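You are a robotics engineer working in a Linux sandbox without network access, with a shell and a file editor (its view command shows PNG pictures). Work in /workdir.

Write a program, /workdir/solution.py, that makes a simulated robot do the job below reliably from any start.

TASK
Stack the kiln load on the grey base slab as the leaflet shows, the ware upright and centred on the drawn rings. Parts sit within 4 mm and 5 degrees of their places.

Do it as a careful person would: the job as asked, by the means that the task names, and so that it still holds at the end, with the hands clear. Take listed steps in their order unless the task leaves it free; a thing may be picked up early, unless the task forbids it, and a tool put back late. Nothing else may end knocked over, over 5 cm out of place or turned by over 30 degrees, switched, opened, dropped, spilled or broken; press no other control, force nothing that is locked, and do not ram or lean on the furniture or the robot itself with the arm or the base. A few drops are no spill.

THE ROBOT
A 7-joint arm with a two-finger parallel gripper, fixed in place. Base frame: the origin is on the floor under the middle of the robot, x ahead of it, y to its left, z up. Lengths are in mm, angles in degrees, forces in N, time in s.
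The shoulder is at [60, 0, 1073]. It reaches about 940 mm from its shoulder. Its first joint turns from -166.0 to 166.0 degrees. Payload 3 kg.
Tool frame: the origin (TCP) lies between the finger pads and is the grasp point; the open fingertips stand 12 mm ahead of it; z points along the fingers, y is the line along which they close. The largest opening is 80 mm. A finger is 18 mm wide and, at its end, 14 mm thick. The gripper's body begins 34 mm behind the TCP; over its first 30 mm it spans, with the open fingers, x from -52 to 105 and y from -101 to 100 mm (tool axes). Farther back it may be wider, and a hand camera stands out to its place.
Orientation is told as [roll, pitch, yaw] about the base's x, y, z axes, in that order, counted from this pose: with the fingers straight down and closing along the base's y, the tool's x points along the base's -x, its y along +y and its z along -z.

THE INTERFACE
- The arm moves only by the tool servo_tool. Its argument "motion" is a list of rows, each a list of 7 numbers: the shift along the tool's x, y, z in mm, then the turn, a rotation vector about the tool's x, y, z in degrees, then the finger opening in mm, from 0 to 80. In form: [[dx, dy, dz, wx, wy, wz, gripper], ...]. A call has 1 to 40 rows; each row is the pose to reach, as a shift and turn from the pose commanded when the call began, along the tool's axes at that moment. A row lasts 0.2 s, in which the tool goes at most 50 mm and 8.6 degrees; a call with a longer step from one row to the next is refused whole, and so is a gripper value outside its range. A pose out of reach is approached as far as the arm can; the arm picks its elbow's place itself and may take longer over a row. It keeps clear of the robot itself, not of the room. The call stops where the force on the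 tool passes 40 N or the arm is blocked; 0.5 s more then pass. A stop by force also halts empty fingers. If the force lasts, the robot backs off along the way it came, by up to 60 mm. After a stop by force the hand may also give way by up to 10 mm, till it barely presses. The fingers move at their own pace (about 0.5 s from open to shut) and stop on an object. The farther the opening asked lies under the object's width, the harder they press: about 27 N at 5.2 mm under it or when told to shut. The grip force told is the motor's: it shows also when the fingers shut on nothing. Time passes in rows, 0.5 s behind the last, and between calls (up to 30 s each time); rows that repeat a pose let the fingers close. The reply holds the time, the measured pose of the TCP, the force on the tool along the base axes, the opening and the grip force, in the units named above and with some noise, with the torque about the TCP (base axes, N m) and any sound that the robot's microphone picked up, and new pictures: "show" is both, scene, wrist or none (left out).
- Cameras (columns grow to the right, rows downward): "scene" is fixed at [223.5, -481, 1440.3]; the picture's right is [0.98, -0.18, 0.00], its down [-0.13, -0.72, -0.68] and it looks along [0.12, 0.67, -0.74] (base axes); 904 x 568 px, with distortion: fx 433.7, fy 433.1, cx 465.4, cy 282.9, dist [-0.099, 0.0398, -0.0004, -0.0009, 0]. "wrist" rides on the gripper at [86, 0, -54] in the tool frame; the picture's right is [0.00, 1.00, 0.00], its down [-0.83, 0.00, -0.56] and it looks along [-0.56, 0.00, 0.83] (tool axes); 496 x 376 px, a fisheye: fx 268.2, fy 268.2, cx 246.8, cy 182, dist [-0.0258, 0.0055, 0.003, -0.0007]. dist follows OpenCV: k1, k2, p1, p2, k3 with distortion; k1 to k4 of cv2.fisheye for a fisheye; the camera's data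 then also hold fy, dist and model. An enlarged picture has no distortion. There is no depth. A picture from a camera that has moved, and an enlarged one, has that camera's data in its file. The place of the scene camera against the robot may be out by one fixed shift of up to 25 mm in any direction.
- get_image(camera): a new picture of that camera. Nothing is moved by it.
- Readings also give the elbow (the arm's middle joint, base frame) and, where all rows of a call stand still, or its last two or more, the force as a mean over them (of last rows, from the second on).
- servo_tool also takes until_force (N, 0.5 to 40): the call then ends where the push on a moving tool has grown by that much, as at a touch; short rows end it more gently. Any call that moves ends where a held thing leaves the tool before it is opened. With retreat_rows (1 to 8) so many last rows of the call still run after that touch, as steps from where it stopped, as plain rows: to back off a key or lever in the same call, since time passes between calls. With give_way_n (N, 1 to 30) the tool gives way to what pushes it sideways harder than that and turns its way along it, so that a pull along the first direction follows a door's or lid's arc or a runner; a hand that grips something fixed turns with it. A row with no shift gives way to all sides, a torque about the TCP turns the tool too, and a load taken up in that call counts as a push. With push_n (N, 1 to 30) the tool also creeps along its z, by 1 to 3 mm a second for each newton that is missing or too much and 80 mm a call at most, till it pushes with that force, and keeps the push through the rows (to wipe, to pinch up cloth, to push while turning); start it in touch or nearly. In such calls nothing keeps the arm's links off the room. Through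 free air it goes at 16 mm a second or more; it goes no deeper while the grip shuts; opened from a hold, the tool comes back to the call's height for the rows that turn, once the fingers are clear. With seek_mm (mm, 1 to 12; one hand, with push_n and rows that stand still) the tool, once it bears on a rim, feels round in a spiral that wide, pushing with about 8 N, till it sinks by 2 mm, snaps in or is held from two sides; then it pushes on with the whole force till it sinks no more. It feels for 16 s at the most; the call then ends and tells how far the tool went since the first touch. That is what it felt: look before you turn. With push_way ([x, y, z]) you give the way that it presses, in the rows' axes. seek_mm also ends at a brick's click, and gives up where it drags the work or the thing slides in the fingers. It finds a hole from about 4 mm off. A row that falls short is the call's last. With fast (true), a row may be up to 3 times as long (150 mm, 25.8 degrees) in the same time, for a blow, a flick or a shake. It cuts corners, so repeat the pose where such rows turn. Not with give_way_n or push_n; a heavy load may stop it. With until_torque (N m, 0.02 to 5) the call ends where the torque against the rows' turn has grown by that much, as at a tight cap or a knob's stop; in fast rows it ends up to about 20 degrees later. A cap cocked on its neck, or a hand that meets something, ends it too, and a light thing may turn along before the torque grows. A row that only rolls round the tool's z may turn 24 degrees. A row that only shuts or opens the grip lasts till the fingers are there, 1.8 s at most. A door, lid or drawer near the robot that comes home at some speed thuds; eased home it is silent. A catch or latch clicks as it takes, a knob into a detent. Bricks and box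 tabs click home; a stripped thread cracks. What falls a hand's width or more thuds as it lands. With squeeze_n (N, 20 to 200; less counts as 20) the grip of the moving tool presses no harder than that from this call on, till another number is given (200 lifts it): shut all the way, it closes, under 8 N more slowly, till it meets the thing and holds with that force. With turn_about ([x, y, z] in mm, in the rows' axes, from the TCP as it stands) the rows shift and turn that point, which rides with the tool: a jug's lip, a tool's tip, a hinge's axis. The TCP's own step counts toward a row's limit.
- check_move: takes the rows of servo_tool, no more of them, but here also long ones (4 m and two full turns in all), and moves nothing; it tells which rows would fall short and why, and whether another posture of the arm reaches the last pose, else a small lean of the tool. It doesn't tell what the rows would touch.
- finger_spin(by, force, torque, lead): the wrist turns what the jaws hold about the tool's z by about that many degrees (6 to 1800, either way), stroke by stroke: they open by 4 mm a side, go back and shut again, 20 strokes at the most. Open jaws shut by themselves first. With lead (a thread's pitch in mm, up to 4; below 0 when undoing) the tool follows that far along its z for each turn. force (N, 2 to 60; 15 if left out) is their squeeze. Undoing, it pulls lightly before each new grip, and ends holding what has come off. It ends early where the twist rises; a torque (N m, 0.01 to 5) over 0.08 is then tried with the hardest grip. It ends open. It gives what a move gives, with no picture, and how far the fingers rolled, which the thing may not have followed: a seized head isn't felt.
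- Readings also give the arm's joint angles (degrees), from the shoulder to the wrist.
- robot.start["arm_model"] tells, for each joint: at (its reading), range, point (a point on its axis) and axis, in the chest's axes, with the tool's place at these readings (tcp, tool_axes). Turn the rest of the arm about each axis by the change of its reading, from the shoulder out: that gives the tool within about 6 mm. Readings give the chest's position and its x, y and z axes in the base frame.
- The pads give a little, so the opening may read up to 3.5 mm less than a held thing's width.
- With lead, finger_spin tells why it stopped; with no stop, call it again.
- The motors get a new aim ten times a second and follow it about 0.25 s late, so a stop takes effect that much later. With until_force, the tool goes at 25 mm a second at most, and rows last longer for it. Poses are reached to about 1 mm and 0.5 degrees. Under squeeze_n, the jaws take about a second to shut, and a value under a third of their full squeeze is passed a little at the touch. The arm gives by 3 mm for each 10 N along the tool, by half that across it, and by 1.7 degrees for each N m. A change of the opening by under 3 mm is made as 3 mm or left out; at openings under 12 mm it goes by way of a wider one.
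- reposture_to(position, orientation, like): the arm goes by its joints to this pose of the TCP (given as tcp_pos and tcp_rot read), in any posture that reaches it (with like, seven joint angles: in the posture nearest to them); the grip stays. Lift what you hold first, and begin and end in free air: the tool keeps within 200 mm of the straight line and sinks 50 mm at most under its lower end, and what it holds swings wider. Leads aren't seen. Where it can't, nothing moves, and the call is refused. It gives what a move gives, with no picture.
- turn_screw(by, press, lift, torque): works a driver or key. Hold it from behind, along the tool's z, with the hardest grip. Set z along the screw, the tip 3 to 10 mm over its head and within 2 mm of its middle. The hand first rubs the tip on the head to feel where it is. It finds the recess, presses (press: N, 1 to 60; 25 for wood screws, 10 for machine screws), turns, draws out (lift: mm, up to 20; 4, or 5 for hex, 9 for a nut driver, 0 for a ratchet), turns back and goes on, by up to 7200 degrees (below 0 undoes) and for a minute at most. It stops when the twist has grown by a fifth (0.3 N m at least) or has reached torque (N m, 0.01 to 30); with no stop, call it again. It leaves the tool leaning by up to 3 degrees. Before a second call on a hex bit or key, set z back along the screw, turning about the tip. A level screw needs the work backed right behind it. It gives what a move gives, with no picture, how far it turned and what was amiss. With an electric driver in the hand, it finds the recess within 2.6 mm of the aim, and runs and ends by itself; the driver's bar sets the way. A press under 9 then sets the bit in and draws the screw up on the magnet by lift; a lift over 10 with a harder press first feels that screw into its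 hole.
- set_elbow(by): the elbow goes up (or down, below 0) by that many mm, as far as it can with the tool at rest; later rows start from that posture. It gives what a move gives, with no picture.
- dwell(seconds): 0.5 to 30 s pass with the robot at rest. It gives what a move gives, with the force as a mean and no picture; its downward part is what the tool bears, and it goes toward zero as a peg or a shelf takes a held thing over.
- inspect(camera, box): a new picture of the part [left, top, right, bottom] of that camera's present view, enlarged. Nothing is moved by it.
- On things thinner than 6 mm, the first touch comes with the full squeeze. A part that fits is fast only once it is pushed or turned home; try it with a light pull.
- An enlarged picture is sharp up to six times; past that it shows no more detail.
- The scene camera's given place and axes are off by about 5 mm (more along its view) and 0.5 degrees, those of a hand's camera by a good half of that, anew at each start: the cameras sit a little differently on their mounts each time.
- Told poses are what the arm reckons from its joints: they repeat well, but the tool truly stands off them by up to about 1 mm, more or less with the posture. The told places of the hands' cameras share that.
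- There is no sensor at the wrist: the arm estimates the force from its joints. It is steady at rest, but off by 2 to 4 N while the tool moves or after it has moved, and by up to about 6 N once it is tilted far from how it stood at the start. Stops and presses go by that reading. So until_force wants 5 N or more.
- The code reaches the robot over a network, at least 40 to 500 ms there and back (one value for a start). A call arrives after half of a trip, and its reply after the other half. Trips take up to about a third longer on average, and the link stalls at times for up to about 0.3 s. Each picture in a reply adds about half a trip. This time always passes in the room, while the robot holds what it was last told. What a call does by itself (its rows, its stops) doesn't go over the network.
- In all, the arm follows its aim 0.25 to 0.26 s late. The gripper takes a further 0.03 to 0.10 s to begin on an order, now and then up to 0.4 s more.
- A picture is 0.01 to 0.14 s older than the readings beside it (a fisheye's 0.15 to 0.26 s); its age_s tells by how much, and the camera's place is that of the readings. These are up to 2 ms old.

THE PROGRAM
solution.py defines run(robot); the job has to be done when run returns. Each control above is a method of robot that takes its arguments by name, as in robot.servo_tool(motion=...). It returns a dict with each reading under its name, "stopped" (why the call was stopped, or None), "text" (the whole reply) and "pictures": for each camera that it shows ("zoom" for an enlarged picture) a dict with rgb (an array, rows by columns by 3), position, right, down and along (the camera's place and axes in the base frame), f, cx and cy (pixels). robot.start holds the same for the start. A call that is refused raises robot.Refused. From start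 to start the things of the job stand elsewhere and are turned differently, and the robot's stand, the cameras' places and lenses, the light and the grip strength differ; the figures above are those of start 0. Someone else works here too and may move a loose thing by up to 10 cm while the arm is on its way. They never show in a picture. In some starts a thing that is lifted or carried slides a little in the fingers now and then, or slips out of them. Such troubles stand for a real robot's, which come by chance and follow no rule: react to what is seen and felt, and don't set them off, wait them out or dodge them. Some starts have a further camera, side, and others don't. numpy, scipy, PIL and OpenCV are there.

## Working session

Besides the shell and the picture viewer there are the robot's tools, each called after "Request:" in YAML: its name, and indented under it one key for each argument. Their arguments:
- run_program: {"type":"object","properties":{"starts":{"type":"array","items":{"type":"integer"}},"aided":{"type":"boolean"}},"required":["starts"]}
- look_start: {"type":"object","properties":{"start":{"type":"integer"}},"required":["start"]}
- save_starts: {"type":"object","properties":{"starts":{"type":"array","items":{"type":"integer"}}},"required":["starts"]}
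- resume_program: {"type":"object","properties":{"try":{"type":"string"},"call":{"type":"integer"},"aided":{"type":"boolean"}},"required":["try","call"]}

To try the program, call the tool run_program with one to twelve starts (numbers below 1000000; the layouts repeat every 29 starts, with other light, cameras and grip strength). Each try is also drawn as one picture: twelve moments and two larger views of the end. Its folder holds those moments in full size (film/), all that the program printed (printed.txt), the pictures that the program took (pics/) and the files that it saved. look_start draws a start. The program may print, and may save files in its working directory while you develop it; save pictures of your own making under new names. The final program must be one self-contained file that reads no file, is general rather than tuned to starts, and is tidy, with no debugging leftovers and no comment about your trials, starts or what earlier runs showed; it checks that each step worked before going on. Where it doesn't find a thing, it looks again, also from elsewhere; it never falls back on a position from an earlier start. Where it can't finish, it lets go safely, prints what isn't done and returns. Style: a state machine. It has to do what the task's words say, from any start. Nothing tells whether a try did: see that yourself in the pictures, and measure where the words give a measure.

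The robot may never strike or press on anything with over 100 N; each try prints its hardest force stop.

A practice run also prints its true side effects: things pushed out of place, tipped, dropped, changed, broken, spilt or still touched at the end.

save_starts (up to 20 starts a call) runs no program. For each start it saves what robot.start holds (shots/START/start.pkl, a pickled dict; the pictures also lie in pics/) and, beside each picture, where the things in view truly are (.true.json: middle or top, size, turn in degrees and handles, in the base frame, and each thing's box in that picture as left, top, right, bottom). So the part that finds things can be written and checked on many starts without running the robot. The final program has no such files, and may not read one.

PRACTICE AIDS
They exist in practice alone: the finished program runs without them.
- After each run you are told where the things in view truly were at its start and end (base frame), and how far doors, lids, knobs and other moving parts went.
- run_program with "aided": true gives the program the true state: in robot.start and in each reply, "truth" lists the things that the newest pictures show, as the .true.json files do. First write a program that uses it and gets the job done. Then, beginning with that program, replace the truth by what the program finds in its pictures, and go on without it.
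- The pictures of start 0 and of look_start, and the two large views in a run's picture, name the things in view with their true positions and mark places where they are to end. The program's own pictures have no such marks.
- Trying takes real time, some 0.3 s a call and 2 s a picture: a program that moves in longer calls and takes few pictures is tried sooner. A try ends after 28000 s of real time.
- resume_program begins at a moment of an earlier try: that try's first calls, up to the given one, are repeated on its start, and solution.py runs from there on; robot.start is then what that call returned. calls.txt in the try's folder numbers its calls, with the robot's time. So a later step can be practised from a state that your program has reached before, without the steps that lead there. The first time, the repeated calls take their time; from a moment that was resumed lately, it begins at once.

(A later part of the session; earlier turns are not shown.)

```bash
cd /workdir && wc runs/009_start5/trace.txt; head -130 runs/009_start5/trace.txt | cut -c1-230
```

```text
  679  8053 42089 runs/009_start5/trace.txt
FIND_SLAB  [0s cpu 0]
   t1.5 [ 504.8  119.2 1092.6] t0.1 h15 gap 80.0 gf 0.0 F [-1.1, 1.3, -1.7] q [16, -16, -1, 133, 0, 63, 0]  []
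   view 0
MEASURE_SLAB  [2s cpu 1]
   t5.8 [-27.2 -15.7 169.9] t9.8 h30 gap 80.0 gf 0.0 F [-0.5, 0.1, -0.9] q [14, 8, 2, 130, 13, 46, 67]  []
   view 1
   t10.7 [ -3.    1.8 153.5] t20.1 h150 gap 80.0 gf 0.1 F [-1.1, 0.1, -0.3] q [11, 17, 8, 118, -17, 62, -30]  []
   view 2
   t14.8 [ -2.1  -2.5 153. ] t20.1 h-120 gap 80.0 gf 0.1 F [-1.6, 0.4, -0.8] q [4, 7, 12, 139, -39, 25, -101]  []
   view 3
   t20.3 [ -0.4 -65.4 170.3] t0.2 h90 gap 80.0 gf 0.0 F [-0.5, -0.4, -1.6] q [6, -2, 11, 143, 0, 39, 17]  []
   view 4
   slab [570.2 130.5 765.1] -90.07 mount [-1.5 -1.2  0.4] [ 0.1 -0.2 -0. ]
SEARCH  [13s cpu 2]
   t23.8 [-380.1 -123.1  251.1] t9.8 h90 gap 80.0 gf 0.1 F [-0.6, 0.7, -1.9] q [29, 24, 26, 95, -3, 69, 55]  []
   view 5
   t26.3 [-199.4 -123.1  251.2] t9.8 h90 gap 80.0 gf 0.1 F [-0.8, 1.1, -1.7] q [16, 1, 22, 124, 6, 62, 36]  []
   view 6
   t28.5 [ -19.4 -123.5  251.4] t9.7 h90 gap 80.0 gf 0.0 F [0.3, 0.8, -1.4] q [8, -14, 11, 141, 7, 62, 16]  []
   view 7
   t30.9 [ 160.  -123.6  251.4] t9.8 h90 gap 80.0 gf 0.1 F [-0.1, 0.7, -1.5] q [-2, -18, -2, 145, -1, 63, -3]  []
   view 8
   t33.4 [ 340.  -123.8  252.1] t9.8 h90 gap 80.0 gf 0.1 F [-0.8, 1.1, -2.2] q [-12, -10, -15, 137, -8, 62, -22]  []
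   view 9
   seen
   missing []
      shelf grey [-314.6   28.9    5.1] t0.0 h0 0
      shelf grey [315.3  30.1   5.1] t0.0 h0 0
      pot blue [-159.3  -15.9  -22. ] t0.0 h90 1.97
      pot green [-196.5 -104.8  -22. ] t0.0 h90 1.97
      beaker blue [ 180.8 -162.8  -22. ] t0.0 h90 1.96
      saucer terracotta [ 275.1 -163.1  -22. ] t0.0 h90 1.92
      beaker green [160.8 -14.9 -22. ] t0.0 h90 1.92
      saucer terracotta [ 101.8 -196.1  -22. ] t0.0 h90 1.92
      tall prop buff [ 105.7 -109.9  -22. ] t0.0 h90 1.8
      tall prop buff [  44.6 -195.1  -22. ] t0.0 h90 1.8
      pot yellow [-159.   69.  -22.] t0.0 h90 1.8
      bowl yellow [-155.3 -213.2  -24.1] t38.7 h-90 1.79
      short prop buff [-377.4 -192.   -22. ] t0.0 h90 1.79
      short prop buff [-295.2 -146.9  -22. ] t0.0 h90 1.78
      short prop buff [-395.5  -81.7  -22. ] t0.0 h90 1.77
      cone pack clay [ 357.8 -147.8  -22. ] t0.0 h132 1.67
      tall prop buff [187.7  60.9 -22. ] t0.0 h90 1.64
FEEL_SLAB  [39s cpu 20]
   t54.5 [-0.1 -0.1 42.3] t0.1 h90 gap 40.0 gf 0.0 F [-0.9, 1.4, -2.2] q [12, 24, 3, 132, -2, 25, 16]  []
   t58.3 [ 0.2  0.4 11.7] t0.1 h90 gap 40.0 gf 0.1 F [-0.7, 1.2, -0.1] q [12, 28, 2, 130, -3, 21, 16] stopped in row 16: the force on the tool passed its limit at 40 N (the readings are from after the stop); the commanded pose is 
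   t59.6 [-0.1  0.1 82.1] t0.1 h90 gap 40.0 gf 0.0 F [-0.6, 1.0, -2.0] q [11, 18, 3, 132, -2, 29, 16]  []
   slab [570.2 130.5 764.8] -90.07 mount [-1.5 -1.3  0.7] [ 0.1 -0.2 -0. ]
CHOOSE  [48s cpu 20]
   plan short prop [-395.5  -81.7  -22. ] t0.0 h90 -> [-0. 56.  0.] t0.0 h50 cost 0.0 w25 lean 0
APPROACH back short prop [49s cpu 20]
   t63.2 [-395.8  -82.4   90.1] t0.1 h110 gap 37.0 gf 0.0 F [-0.6, 0.5, -0.7] q [40, 39, 12, 96, -11, 46, 37]  []
   view 10
   seen shortb=1.83 shortb=1.78
   chief [-395.9  -82.1  -21.9] t0.0 h90 moved 0.6 0.0
GRIP back short prop [51s cpu 20]
   t65.1 [-395.6  -82.3   55.5] t0.1 h110 gap 37.0 gf 0.1 F [-0.7, 0.5, -0.3] q [41, 42, 11, 96, -11, 43, 38]  []
   t67.5 [-396.   -82.1   20.5] t0.1 h110 gap 37.0 gf 0.1 F [-0.1, 1.3, -0.5] q [41, 46, 11, 95, -12, 40, 38]  []
   view 11
   seen shortb=1.72
   chief [-395.9  -82.   -21.9] t0.0 h90 moved 0.1 0.0
   t69.5 [-396.   -82.1   20.5] t0.1 h110 gap 24.5 gf 32.4 F [-0.1, 1.4, -0.3] q [41, 46, 11, 95, -12, 40, 38]  []
CARRY back short prop [55s cpu 20]
   t73.2 [ 0.5 56.5 74.8] t0.3 h70 gap 24.5 gf 32.0 F [-1.0, 1.0, -1.3] q [14, 26, -1, 121, 0, 34, 33]  []
   view 12
   held shortb=1.67 shortb=1.41 shortb=1.49 shortb=1.49
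   inhand shift [-0.3 -0.   0.5] swing [ 0.2  1.6 -0. ] spin -0.4
SET_DOWN back short prop [60s cpu 21]
   t75.1 [-0.9 54.5 66.7] t1.7 h69 gap 24.5 gf 31.7 F [-0.6, 0.9, -1.5] q [15, 26, -2, 122, 0, 30, 34]  []
   t79.7 [-0.7 55.  42.7] t1.6 h69 gap 24.5 gf 32.3 F [-1.3, 1.2, 0.6] q [15, 30, -2, 121, 0, 28, 34] stopped in row 18: the force on the tool changed by as much as was asked; the commanded pose now lies on the row's line, as far 
   t80.9 [-0.7 55.  42.7] t1.6 h69 gap 34.5 gf 0.0 F [-1.4, 1.3, 0.2] q [15, 30, -2, 121, 0, 28, 34]  []
   t82.3 [ -0.8  54.3 112.8] t1.7 h69 gap 34.5 gf 0.1 F [-1.1, 0.3, -2.8] q [15, 21, -2, 122, -1, 36, 34]  []
CHECK back short prop [70s cpu 21]
   view 13
   seen beakeg=1.92 poty=1.73 shortb=1.71 tall b=1.73
   chief [-0.3 56.2 -0. ] t0.0 h50 moved 0.4 0.0
CHOOSE back short prop [70s cpu 21]
   plan short prop [-377.4 -192.   -22. ] t0.0 h90 -> [-75. -56.   0.] t0.0 h60 cost 0.0 w25 lean 0
APPROACH left short prop [71s cpu 21]
   t87.7 [-377.7 -192.5   91.4] t0.3 h-170 gap 37.5 gf 0.0 F [-0.2, 0.8, -1.3] q [32, 30, 27, 116, -21, 39, -28]  []
   view 14
   seen shortb=1.81 shortb=1.82
   chief [-377.8 -191.8  -21.9] t0.0 h90 moved 0.4 0.0
GRIP left short prop [73s cpu 21]
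   t89.4 [-378.1 -192.4   56.1] t0.2 h-170 gap 37.5 gf 0.1 F [-0.2, 0.3, -2.3] q [33, 34, 25, 115, -24, 36, -26]  []
   t91.7 [-377.7 -192.4   21.2] t0.1 h-170 gap 37.5 gf 0.2 F [-0.8, -0.1, -0.2] q [35, 38, 22, 114, -26, 33, -25]  []
   view 15
   seen shortb=1.70
   chief [-377.8 -191.8  -21.7] t0.0 h90 moved 0.1 0.0
   t93.7 [-377.7 -192.3   21.3] t0.1 h-170 gap 24.8 gf 31.8 F [-0.7, 0.2, 0.2] q [35, 38, 22, 114, -26, 33, -25]  []
CARRY left short prop [78s cpu 22]
   t97.4 [-75.2 -56.9  74.8] t0.1 h160 gap 24.8 gf 32.4 F [-0.3, 0.5, -1.3] q [7, 17, 16, 138, -11, 26, -38]  []
   view 16
   held shortb=1.73 shortb=1.47 shortb=1.45 shortb=1.48
   inhand shift [-0.3  0.4  0.7] swing [ 0.1  1.8 -0. ] spin -0.3
SET_DOWN left short prop [83s cpu 22]
   t99.1 [-72.8 -56.9  67.5] t1.9 h160 gap 24.8 gf 31.6 F [-0.6, 1.8, -2.3] q [5, 18, 17, 139, -9, 24, -40]  []
   t103.5 [-73.7 -56.4  43.5] t1.8 h160 gap 24.8 gf 32.0 F [-0.3, 2.4, -0.2] q [7, 21, 15, 138, -12, 21, -38] stopped in row 18: the force on the tool changed by as much as was asked; the commanded pose now lies on the row's line,
   t104.8 [-73.3 -56.9  43.2] t1.8 h160 gap 33.8 gf 0.1 F [0.0, 1.3, -1.1] q [7, 21, 15, 138, -12, 21, -38]  []
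   t106.2 [-73.5 -57.8 113.6] t1.8 h160 gap 33.8 gf 0.2 F [-0.4, 0.5, -2.3] q [3, 10, 20, 139, -4, 30, -43]  []
CHECK left short prop [93s cpu 22]
   view 17
   seen potg=1.94 bowly=1.62 shortb=1.78 shortb=1.65 shortb=1.73
   chief [-74.8 -55.9   0. ] t0.0 h60 moved 0.2 0.0
CHOOSE left short prop [94s cpu 22]
   plan short prop [-295.2 -146.9  -22. ] t0.0 h90 -> [ 75. -56.   0.] t0.0 h50 cost 0.0 w25 lean 0
APPROACH right short prop [94s cpu 22]
   t109.5 [-294.4 -148.6   91.4] t0.2 h120 gap 37.8 gf 0.1 F [-1.1, 0.3, -2.3] q [32, 22, 18, 126, -12, 34, 28]  []
   view 18
   seen potb=1.94 potg=1.96 poty=1.74 shortb=1.81
   chief [-295.2 -146.8  -21.9] t0.0 h90 moved 0.2 0.0
GRIP right short prop [96s cpu 23]
   t111.3 [-294.3 -148.3   56.3] t0.2 h120 gap 37.8 gf 0.1 F [-0.2, 1.1, -1.9] q [33, 27, 16, 125, -14, 30, 29]  []
   t113.7 [-294.7 -148.3   21.2] t0.2 h120 gap 37.8 gf 0.2 F [-0.8, 0.7, -0.4] q [34, 31, 14, 124, -16, 26, 31]  []
   view 19
   seen potg=1.90 shortb=1.73
   chief [-295.6 -146.8  -21.9] t0.0 h90 moved 0.4 0.0
   t115.5 [-294.4 -148.6   22.4] t0.2 h120 gap 24.2 gf 32.3 F [0.3, 1.1, -0.8] q [34, 31, 14, 124, -16, 26, 31] stopped in row 2: the force on the tool passed its limit at 85 N (the readings are from after the stop); the commanded
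CARRY right short prop [100s cpu 23]
   t119.5 [ 75.1 -58.6  76.2] t0.3 h80 gap 24.2 gf 31.6 F [0.5, 0.1, -1.9] q [6, 11, 0, 146, 0, 23, 17]  []
   view 20
   held shortb=1.72 shortb=1.30 shortb=1.54 shortb=1.41
   inhand shift [ 0.2 -0.5  0.3] swing [ 0.4  2.4 -0. ] spin -1.4
SET_DOWN right short prop [106s cpu 23]
   t121.3 [ 74.4 -59.7  68.6] t2.3 h79 gap 24.2 gf 31.7 F [1.0, 1.8, -1.2] q [7, 12, 0, 148, -1, 19, 19]  []
   t125.8 [ 74.6 -58.6  44.1] t2.6 h79 gap 24.2 gf 31.4 F [0.4, -0.7, 0.4] q [7, 16, 0, 147, -1, 14, 20] stopped in row 18: the force on the tool changed by as much as was asked; the commanded pose now lies on the row's line, as f
   t127.0 [ 74.2 -59.6  44.1] t2.6 h79 gap 34.2 gf 0.0 F [0.0, 0.7, -0.9] q [7, 16, 0, 147, -1, 14, 20]  []
   t128.4 [ 74.8 -59.7 113.7] t2.6 h79 gap 34.2 gf 0.1 F [-0.7, 0.3, -2.4] q [7, 4, 0, 148, -1, 25, 19]  []
CHECK right short prop [118s cpu 23]
   view 21
```

View /workdir/runs/009_start5/film.png

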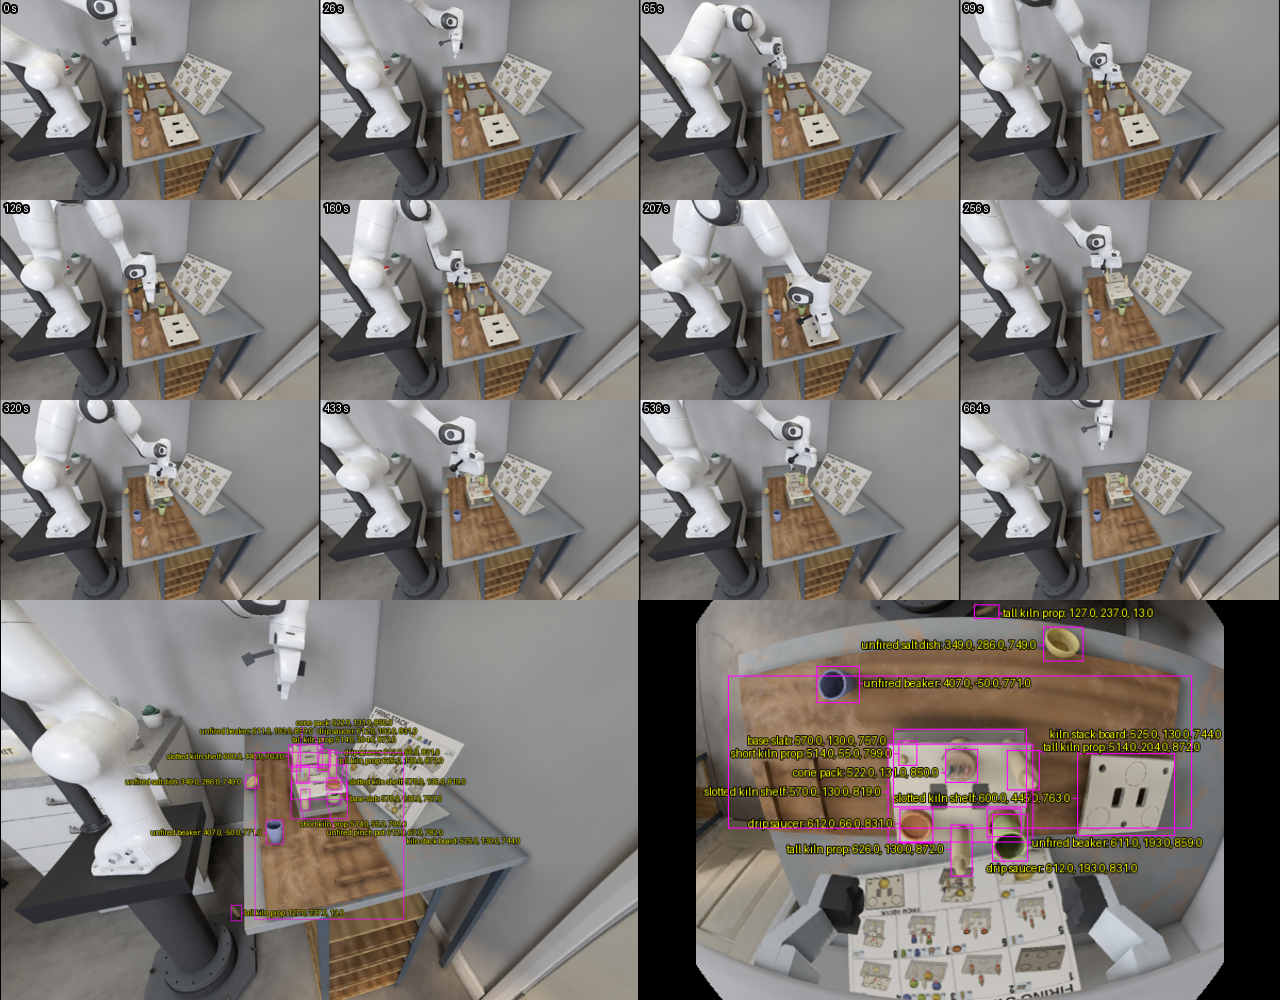

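```bash
cd /workdir && sed -i 's/reply\[.stopped.\] or .., */(reply["stopped"] or "")[:75].replace("the force on the tool ","").replace("stopped in ",""),/' dev/trace.py; grep -n "stopped" dev/trace.py | cut -c1-200; grep -v "^   view" runs/009_start5/trace.txt | sed -n '108,640p' | grep -v "^   t[0-9].*\[\]$" | sed 's/stopped in //; s/the force on the tool //; s/; the commanded.*//' | cut -c1-190 | grep -v "^      " | head -330
```

```text
22:    if JOB[0]: say('   t%.1f'%reply['t'],rel(self.pose@FINGERS_DOWN),'gap',reply['finger_gap'],'gf',reply['finger_force'],'F',reply['wrist_force'],'q',np.round(reply['joint angles']).astype(int).to
CHECK right short prop [118s cpu 23]
   seen shelfg=1.63 beakeb=1.92 beakeg=1.85 tall b=1.81 poty=1.71 shortb=1.72 shortb=1.79 shortb=1.65
   chief [ 75.3 -55.4  -0. ] t0.0 h50 moved 0.7 0.0
CHOOSE right short prop [119s cpu 24]
   plan pot [-159.3  -15.9  -22. ] t0.0 h90 -> [-63.  42.   0.] t0.0 h100 cost 0.2 w48 lean 0
APPROACH blue pot [120s cpu 24]
   seen potb=1.97 poty=1.69 bowly=1.81 shortb=1.81
   chief [-159.7  -14.9  -21.7] t0.0 h90 moved 1.1 0.0
GRIP blue pot [123s cpu 24]
   seen potb=1.83
   chief [-159.3  -14.9  -21.3] t0.0 h90 moved 0.6 0.0
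CARRY blue pot [127s cpu 24]
   held potb=1.84 potb=1.24 potb=1.85 potb=1.62
   inhand shift [-0.1  0.2 -0.1] swing [-0.6 -0.5  0. ] spin -0.9
SET_DOWN blue pot [131s cpu 25]
CHECK blue pot [139s cpu 25]
   seen potb=1.95 potg=1.91 poty=1.87 shortb=1.84
   chief [-64.2  41.    0.2] t0.0 h100 moved 1.5 0.0
CHOOSE blue pot [140s cpu 25]
   plan pot [-196.5 -104.8  -22. ] t0.0 h90 -> [63. 42.  0.] t0.0 h60 cost 0.0 w48 lean 0
APPROACH green pot [141s cpu 25]
   seen potg=1.97 poty=1.72 bowly=1.78
   chief [-196.1 -104.5  -21.9] t0.0 h90 moved 0.5 0.0
GRIP green pot [143s cpu 25]
   seen potg=1.85
   chief [-195.9 -104.5  -21.7] t0.0 h90 moved 0.2 0.0
CARRY green pot [147s cpu 26]
   held potg=1.82 potg=1.31 potg=1.82 potg=1.65
   inhand shift [-0.5 -0.4 -0.1] swing [-0.6 -1.3  0. ] spin -1.8
SET_DOWN green pot [153s cpu 26]
CHECK green pot [161s cpu 26]
   seen potg=1.93 shortb=1.83 tall b=1.79
   chief [64.2 42.1  0.1] t0.0 h60 moved 1.2 0.0
CHOOSE green pot [162s cpu 26]
   plan pot [-159.   69.  -22.] t0.0 h90 -> [  0. -47.   0.] t0.0 h20 cost 0.7 w48 lean 0
APPROACH yellow pot [162s cpu 26]
   seen potb=1.92 poty=1.86
   chief [-159.9   69.5  -22. ] t0.0 h90 moved 1.0 0.0
GRIP yellow pot [164s cpu 27]
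   seen poty=1.68
   chief [-159.8   69.5  -22.1] t0.0 h90 moved 0.1 0.0
CARRY yellow pot [169s cpu 27]
   held poty=1.82 poty=1.44 poty=1.78 poty=1.56
   inhand shift [-0.2 -0.6 -0.3] swing [ 0.2 -1.  -0. ] spin 0.2
SET_DOWN yellow pot [174s cpu 27]
CHECK yellow pot [182s cpu 27]
   seen potb=1.90 potg=1.89 beakeb=1.86 saucet=1.77 tall b=1.69 poty=1.92 shortb=1.79 tall b=1.60
   chief [ -0.3 -47.1  -0. ] t0.0 h20 moved 0.3 0.0
CHOOSE yellow pot [183s cpu 28]
   cannot reach
   plan shelf [315.3  30.1   5.1] t0.0 h0 -> [ 0.   0.3 61. ] t0.0 h0 cost 0.3 w34 lean 0
APPROACH lower shelf [185s cpu 28]
   seen shelfg=1.80 tall b=1.65
   chief [315.2  30.4   5. ] t0.0 h0 moved 0.4 0.0
GRIP lower shelf [187s cpu 28]
   seen shelfg=1.79
   chief [315.2  30.7   4.9] t0.1 h-0 moved 0.3 0.1
CARRY lower shelf [193s cpu 28]
   held shelfg=1.69 shelfg=1.50 shelfg=1.20 shelfg=1.33
   inhand shift [ 0.1 -0.4 -0.1] swing [-0.  0.  0.] spin -0.1
SET_DOWN lower shelf [199s cpu 29]
CHECK lower shelf [208s cpu 29]
   seen shelfg=1.77 beakeg=1.84 tall b=1.68
   chief [ 0.6 -0.5 61. ] t0.0 h0 moved 0.9 0.1
CHOOSE lower shelf [209s cpu 29]
   plan tall prop [ 105.7 -109.9  -22. ] t0.0 h90 -> [-0.3 56.2 61. ] t0.0 h100 cost 0.0 w25 lean 0
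APPROACH back tall prop [210s cpu 29]
   seen shelfg=1.63 beakeb=1.96 saucet=1.84 beakeg=1.77 saucet=1.90 tall b=1.81 cone c=1.40
   chief [ 105.6 -109.6  -21.8] t0.0 h90 moved 0.4 0.0
GRIP back tall prop [212s cpu 30]
   seen beakeb=1.94 tall b=1.70
   chief [ 105.5 -109.7  -21.8] t0.0 h90 moved 0.2 0.0
CARRY back tall prop [216s cpu 30]
   held tall b=1.67 tall b=1.43 tall b=1.39 tall b=1.41
   inhand shift [ 0.1 -0.1  0.3] swing [-0.2  1.1  0. ] spin 0.4
SET_DOWN back tall prop [221s cpu 30]
CHECK back tall prop [231s cpu 30]
   seen shelfg=1.75 beakeg=1.92 tall b=1.65 tall b=1.73
   chief [-0.1 55.8 61. ] t0.0 h100 moved 0.5 0.0
CHOOSE back tall prop [232s cpu 31]
   plan tall prop [187.7  60.9 -22. ] t0.0 h90 -> [-74.8 -55.9  61. ] t0.0 h120 cost 0.0 w25 lean 0
APPROACH left tall prop [232s cpu 31]
   seen shelfg=1.51 beakeg=1.92 tall b=1.77
   chief [187.2  61.5 -22. ] t0.0 h90 moved 0.7 0.0
GRIP left tall prop [234s cpu 31]
   seen beakeg=1.90 tall b=1.73
   chief [187.2  61.7 -21.9] t0.1 h91 moved 0.2 0.1
CARRY left tall prop [240s cpu 31]
   held tall b=1.73 tall b=1.44 tall b=1.46 tall b=1.51
   inhand shift [ 0.3 -0.2  0.5] swing [-0.3  1.8 -0. ] spin 0.9
SET_DOWN left tall prop [246s cpu 32]
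CHECK left tall prop [262s cpu 32]
   seen tall b=1.72 bowly=1.74 tall b=1.74
   chief [-74.1 -56.3  61.1] t0.0 h120 moved 0.8 0.0
CHOOSE left tall prop [262s cpu 32]
   plan tall prop [  44.6 -195.1  -22. ] t0.0 h90 -> [ 75.3 -55.4  61. ] t0.0 h80 cost 0.0 w25 lean 0
APPROACH right tall prop [263s cpu 32]
   seen tall b=1.81
   chief [  44.7 -195.4  -21.9] t0.0 h90 moved 0.3 0.0
GRIP right tall prop [266s cpu 32]
   seen tall b=1.73
   chief [  44.6 -195.3  -21.9] t0.0 h91 moved 0.1 0.0
CARRY right tall prop [271s cpu 33]
   held tall b=1.68 tall b=1.45 tall b=1.46 tall b=1.38
   inhand shift [-0.3  0.1  0.1] swing [-0.6  0.4 -0. ] spin 0.3
SET_DOWN right tall prop [274s cpu 33]
CHECK right tall prop [283s cpu 33]
   seen shelfg=1.73 beakeb=1.91 saucet=1.87 tall b=1.69 tall b=1.74
   chief [ 75.5 -55.6  61. ] t0.0 h80 moved 0.4 0.0
CHOOSE right tall prop [284s cpu 33]
   cannot reach
   cannot reach
   cannot reach
   cannot reach
   cannot reach
   cannot reach
   cannot reach
   cannot reach
   cannot reach
   cannot reach
   cannot reach
   cannot reach
   cannot reach
   cannot reach
   cannot reach
   cannot reach
   cannot reach
   cannot reach
   cannot reach
   cannot reach
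   cannot reach
   cannot reach
   cannot reach
   cannot reach
   plan saucer [ 101.8 -196.1  -22. ] t0.0 h90 -> [-62.4  41.5  61. ] t0.0 h90 cost 2.4 w48 lean 15
APPROACH left saucer [305s cpu 35]
   seen beakeb=1.96 beakeg=1.80 saucet=1.83
   chief [ 102.1 -195.9  -21.9] t0.0 h90 moved 0.4 0.0
GRIP left saucer [309s cpu 36]
   seen saucet=1.79
   chief [ 101.8 -195.8  -22. ] t0.0 h90 moved 0.3 0.0
CARRY left saucer [313s cpu 36]
   held saucet=1.68 saucet=1.53 saucet=1.58 saucet=1.68
   inhand shift [-1.3 -0.3  0.4] swing [-0.3 -2.5 -0.1] spin -0.7
SET_DOWN left saucer [320s cpu 36]
CHECK left saucer [332s cpu 36]
   seen shelfg=1.83 saucet=1.85 tall b=1.73 tall b=1.77
   chief [-61.7  42.1  61.1] t0.0 h90 moved 0.9 0.0
CHOOSE left saucer [333s cpu 37]
   plan saucer [ 275.1 -163.1  -22. ] t0.0 h90 -> [63.6 41.5 61. ] t0.0 h80 cost 1.8 w48 lean 0
APPROACH right saucer [334s cpu 37]
   seen saucet=1.82 beakeg=1.81 cone c=1.79
   chief [ 275.4 -162.4  -22.1] t0.0 h90 moved 0.7 0.0
GRIP right saucer [337s cpu 38]
   seen saucet=1.77 cone c=1.20
   chief [ 275.  -162.4  -22.1] t0.0 h90 moved 0.4 0.0
CARRY right saucer [342s cpu 38]
   held saucet=1.65 saucet=1.28 saucet=1.51 saucet=1.60
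   inhand shift [-0.7 -0.3 -1.1] swing [-0.1 -3.  -0. ] spin -0.5
SET_DOWN right saucer [348s cpu 38]
CHECK right saucer [357s cpu 38]
   seen shelfg=1.81 saucet=1.83 tall b=1.81
   chief [64.3 41.9 61. ] t0.0 h80 moved 0.8 0.0
CHOOSE right saucer [358s cpu 39]
   plan cone pack [ 357.8 -147.8  -22. ] t0.0 h132 -> [  0.6 -47.5  61. ] t0.0 h0 cost 1.5 w41.5 lean 0
APPROACH front cone pack [359s cpu 39]
   seen beakeb=1.90 cone c=1.87
   chief [ 357.3 -147.   -22.1] t0.0 h131 moved 1.0 0.6
GRIP front cone pack [362s cpu 39]
   seen cone c=1.91
   chief [ 357. -147.  -22.] t0.0 h132 moved 0.3 0.5
CARRY front cone pack [367s cpu 40]
   held cone c=1.82 cone c=1.82 cone c=1.83 cone c=1.80
   inhand shift [-0.2  0.7  0. ] swing [-0.2  1.8 -0. ] spin 0.3
SET_DOWN front cone pack [375s cpu 40]
   t374.9 [ -0.8 -47.5 150.3] t1.9 h40 gap 50.8 gf 0.1 F [-0.8, 0.6, -1.3] q [-6, 3, 22, 141, -6, 36, 71]  ['heard: thud']
CHECK front cone pack [384s cpu 40]
   seen beakeb=1.89 saucet=1.86 cone c=1.76 tall b=1.75
   chief [ -1.2 -48.3  61. ] t0.0 h0 moved 2.0 0.5
CHOOSE front cone pack [385s cpu 40]
   cannot reach
   plan beaker [160.8 -14.9 -22. ] t0.0 h90 -> [-61.7  42.1  65. ] t0.0 h110 cost 0.5 w45 lean 0
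APPROACH green beaker [387s cpu 41]
   seen shelfg=1.69 beakeb=1.88 beakeg=1.92
   chief [160.2 -14.7 -21.9] t0.0 h90 moved 0.6 0.0
GRIP green beaker [390s cpu 41]
   seen beakeg=1.84
   chief [160.1 -14.6 -21.6] t0.0 h90 moved 0.4 0.0
CARRY green beaker [395s cpu 41]
   held beakeg=1.71 beakeg=1.50 beakeg=1.30 beakeg=1.57
   inhand shift [ 0.6 -0.1 -2.1] swing [-0.6 -0.9  0. ] spin -0.8
SET_DOWN green beaker [400s cpu 42]
CHECK green beaker [409s cpu 42]
   seen shelfg=1.88 beakeg=1.88 tall b=1.78 cone c=1.68
   chief [-63.6  40.9  65.2] t0.0 h110 moved 2.3 0.0
CHOOSE green beaker [410s cpu 42]
   plan beaker [-63.6  40.9  65.2] t0.0 h110 -> [-61.7  42.1  65. ] t0.0 h110 cost 0.0 w45 lean 0
APPROACH green beaker [410s cpu 42]
   seen saucet=1.90 beakeg=1.91 tall b=1.77 tall b=0.18 cone c=1.55 tall b=1.63
   chief [-63.5  40.7  65.3] t0.0 h110 moved 0.2 0.0
   LOST [('tall prop', 'buff')]
SEARCH green beaker [412s cpu 43]
   seen beakeb=1.96 saucet=1.88 cone c=1.77
   missing []
CHOOSE green beaker [434s cpu 60]
   plan tall prop [428.   78.2 -25.3] t22.2 h-0 -> [ 75.2 -55.4  61. ] t0.0 h40 cost 0.7 w25 lean 0
APPROACH right tall prop [440s cpu 60]
   seen tall b=0.07
   chief [428.   78.2 -25.3] t22.2 h-0 moved 0.0 0.0
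   LOST [('tall prop', 'buff')]
SEARCH right tall prop [442s cpu 60]
   seen
   seen shelfg=1.84 beakeb=1.97 saucet=1.87 beakeg=1.89 tall b=1.61 bowly=1.86 cone c=1.68 tall b=1.74
   seen shelfg=1.84 shelfg=1.91 beakeb=1.95 saucet=1.86 beakeg=1.88 tall b=1.72 cone c=1.83 tall b=1.75
   missing []
CHOOSE right tall prop [494s cpu 88]
   plan tall prop [-52.7 -57.8  61.9] t16.9 h-180 -> [ 75.2 -55.4  61. ] t0.0 h160 cost 6.0 w25 lean 8
APPROACH right tall prop [501s cpu 89]
   seen shelfg=1.85 saucet=1.89 beakeg=1.88 tall b=1.66 cone c=1.61 tall b=0.95
   chief [-52.7 -57.8  61.9] t16.9 h-180 moved 0.0 0.0
   LOST [('tall prop', 'buff')]
SEARCH right tall prop [503s cpu 89]
   seen saucet=1.86 beakeg=1.87 bowly=1.78 cone c=1.74 tall b=1.75
   missing []
CHOOSE right tall prop [521s cpu 102]
   plan tall prop [-0.2 54.8 65.8] t22.7 h-135 -> [ 75.2 -55.4  61. ] t0.0 h-150 cost 5.8 w12 lean 0
APPROACH right tall prop [527s cpu 103]
   seen saucet=1.86 beakeg=1.91 cone c=1.63 tall b=1.10
   chief [-0.2 54.8 65.8] t22.7 h-135 moved 0.0 0.0
   LOST [('tall prop', 'buff')]
SEARCH right tall prop [530s cpu 103]
   seen shelfg=1.91 saucet=1.90 beakeg=1.89 tall b=1.66 cone c=1.77 tall b=1.79
   seen shelfg=1.83 beakeb=1.97 saucet=1.87 beakeg=1.88 tall b=1.62 bowly=1.87 cone c=1.70 tall b=1.74
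   seen shelfg=1.86 shelfg=1.91 beakeb=1.95 saucet=1.87 beakeg=1.89 tall b=1.74 cone c=1.84 tall b=1.75
   seen shelfg=1.82 beakeb=1.96 saucet=1.84 bowly=1.88 cone c=1.73
   seen shelfg=1.89 shelfg=1.88 beakeb=1.93 saucet=1.92 tall b=1.69 bowly=1.75 cone c=1.78 tall b=1.77
   missing [('tall prop', 'buff')]
CHOOSE right tall prop [651s cpu 171]
GIVE_UP right tall prop [651s cpu 171]
FINISH right tall prop [651s cpu 171]
END 657s cpu 171
   back short prop 1 [-0.3  0.2 -0. ]
   left short prop 1 [0.2 0.1 0. ]
   right short prop 1 [ 0.2  0.6 -0. ]
   blue pot 1 [-1.2 -1.   0.2]
   green pot 1 [1.2 0.1 0.1]
   yellow pot 1 [-0.3 -0.1 -0. ]
   lower shelf 1 [ 0.6 -0.4  0. ]
   back tall prop 1 [-0.1 -0.2  0. ]
   left tall prop 1 [ 0.9 -0.3  0. ]
   right tall prop 1 [ 0.5  0.4 -0. ]
   left saucer 1 [1.3 0.1 0. ]
   right saucer 1 [ 1.3 -0.1  0.1]
   front cone pack 1 [-1.2 -1.3  0. ]
   green beaker 1 [-0.5 -1.3  0.3]
```

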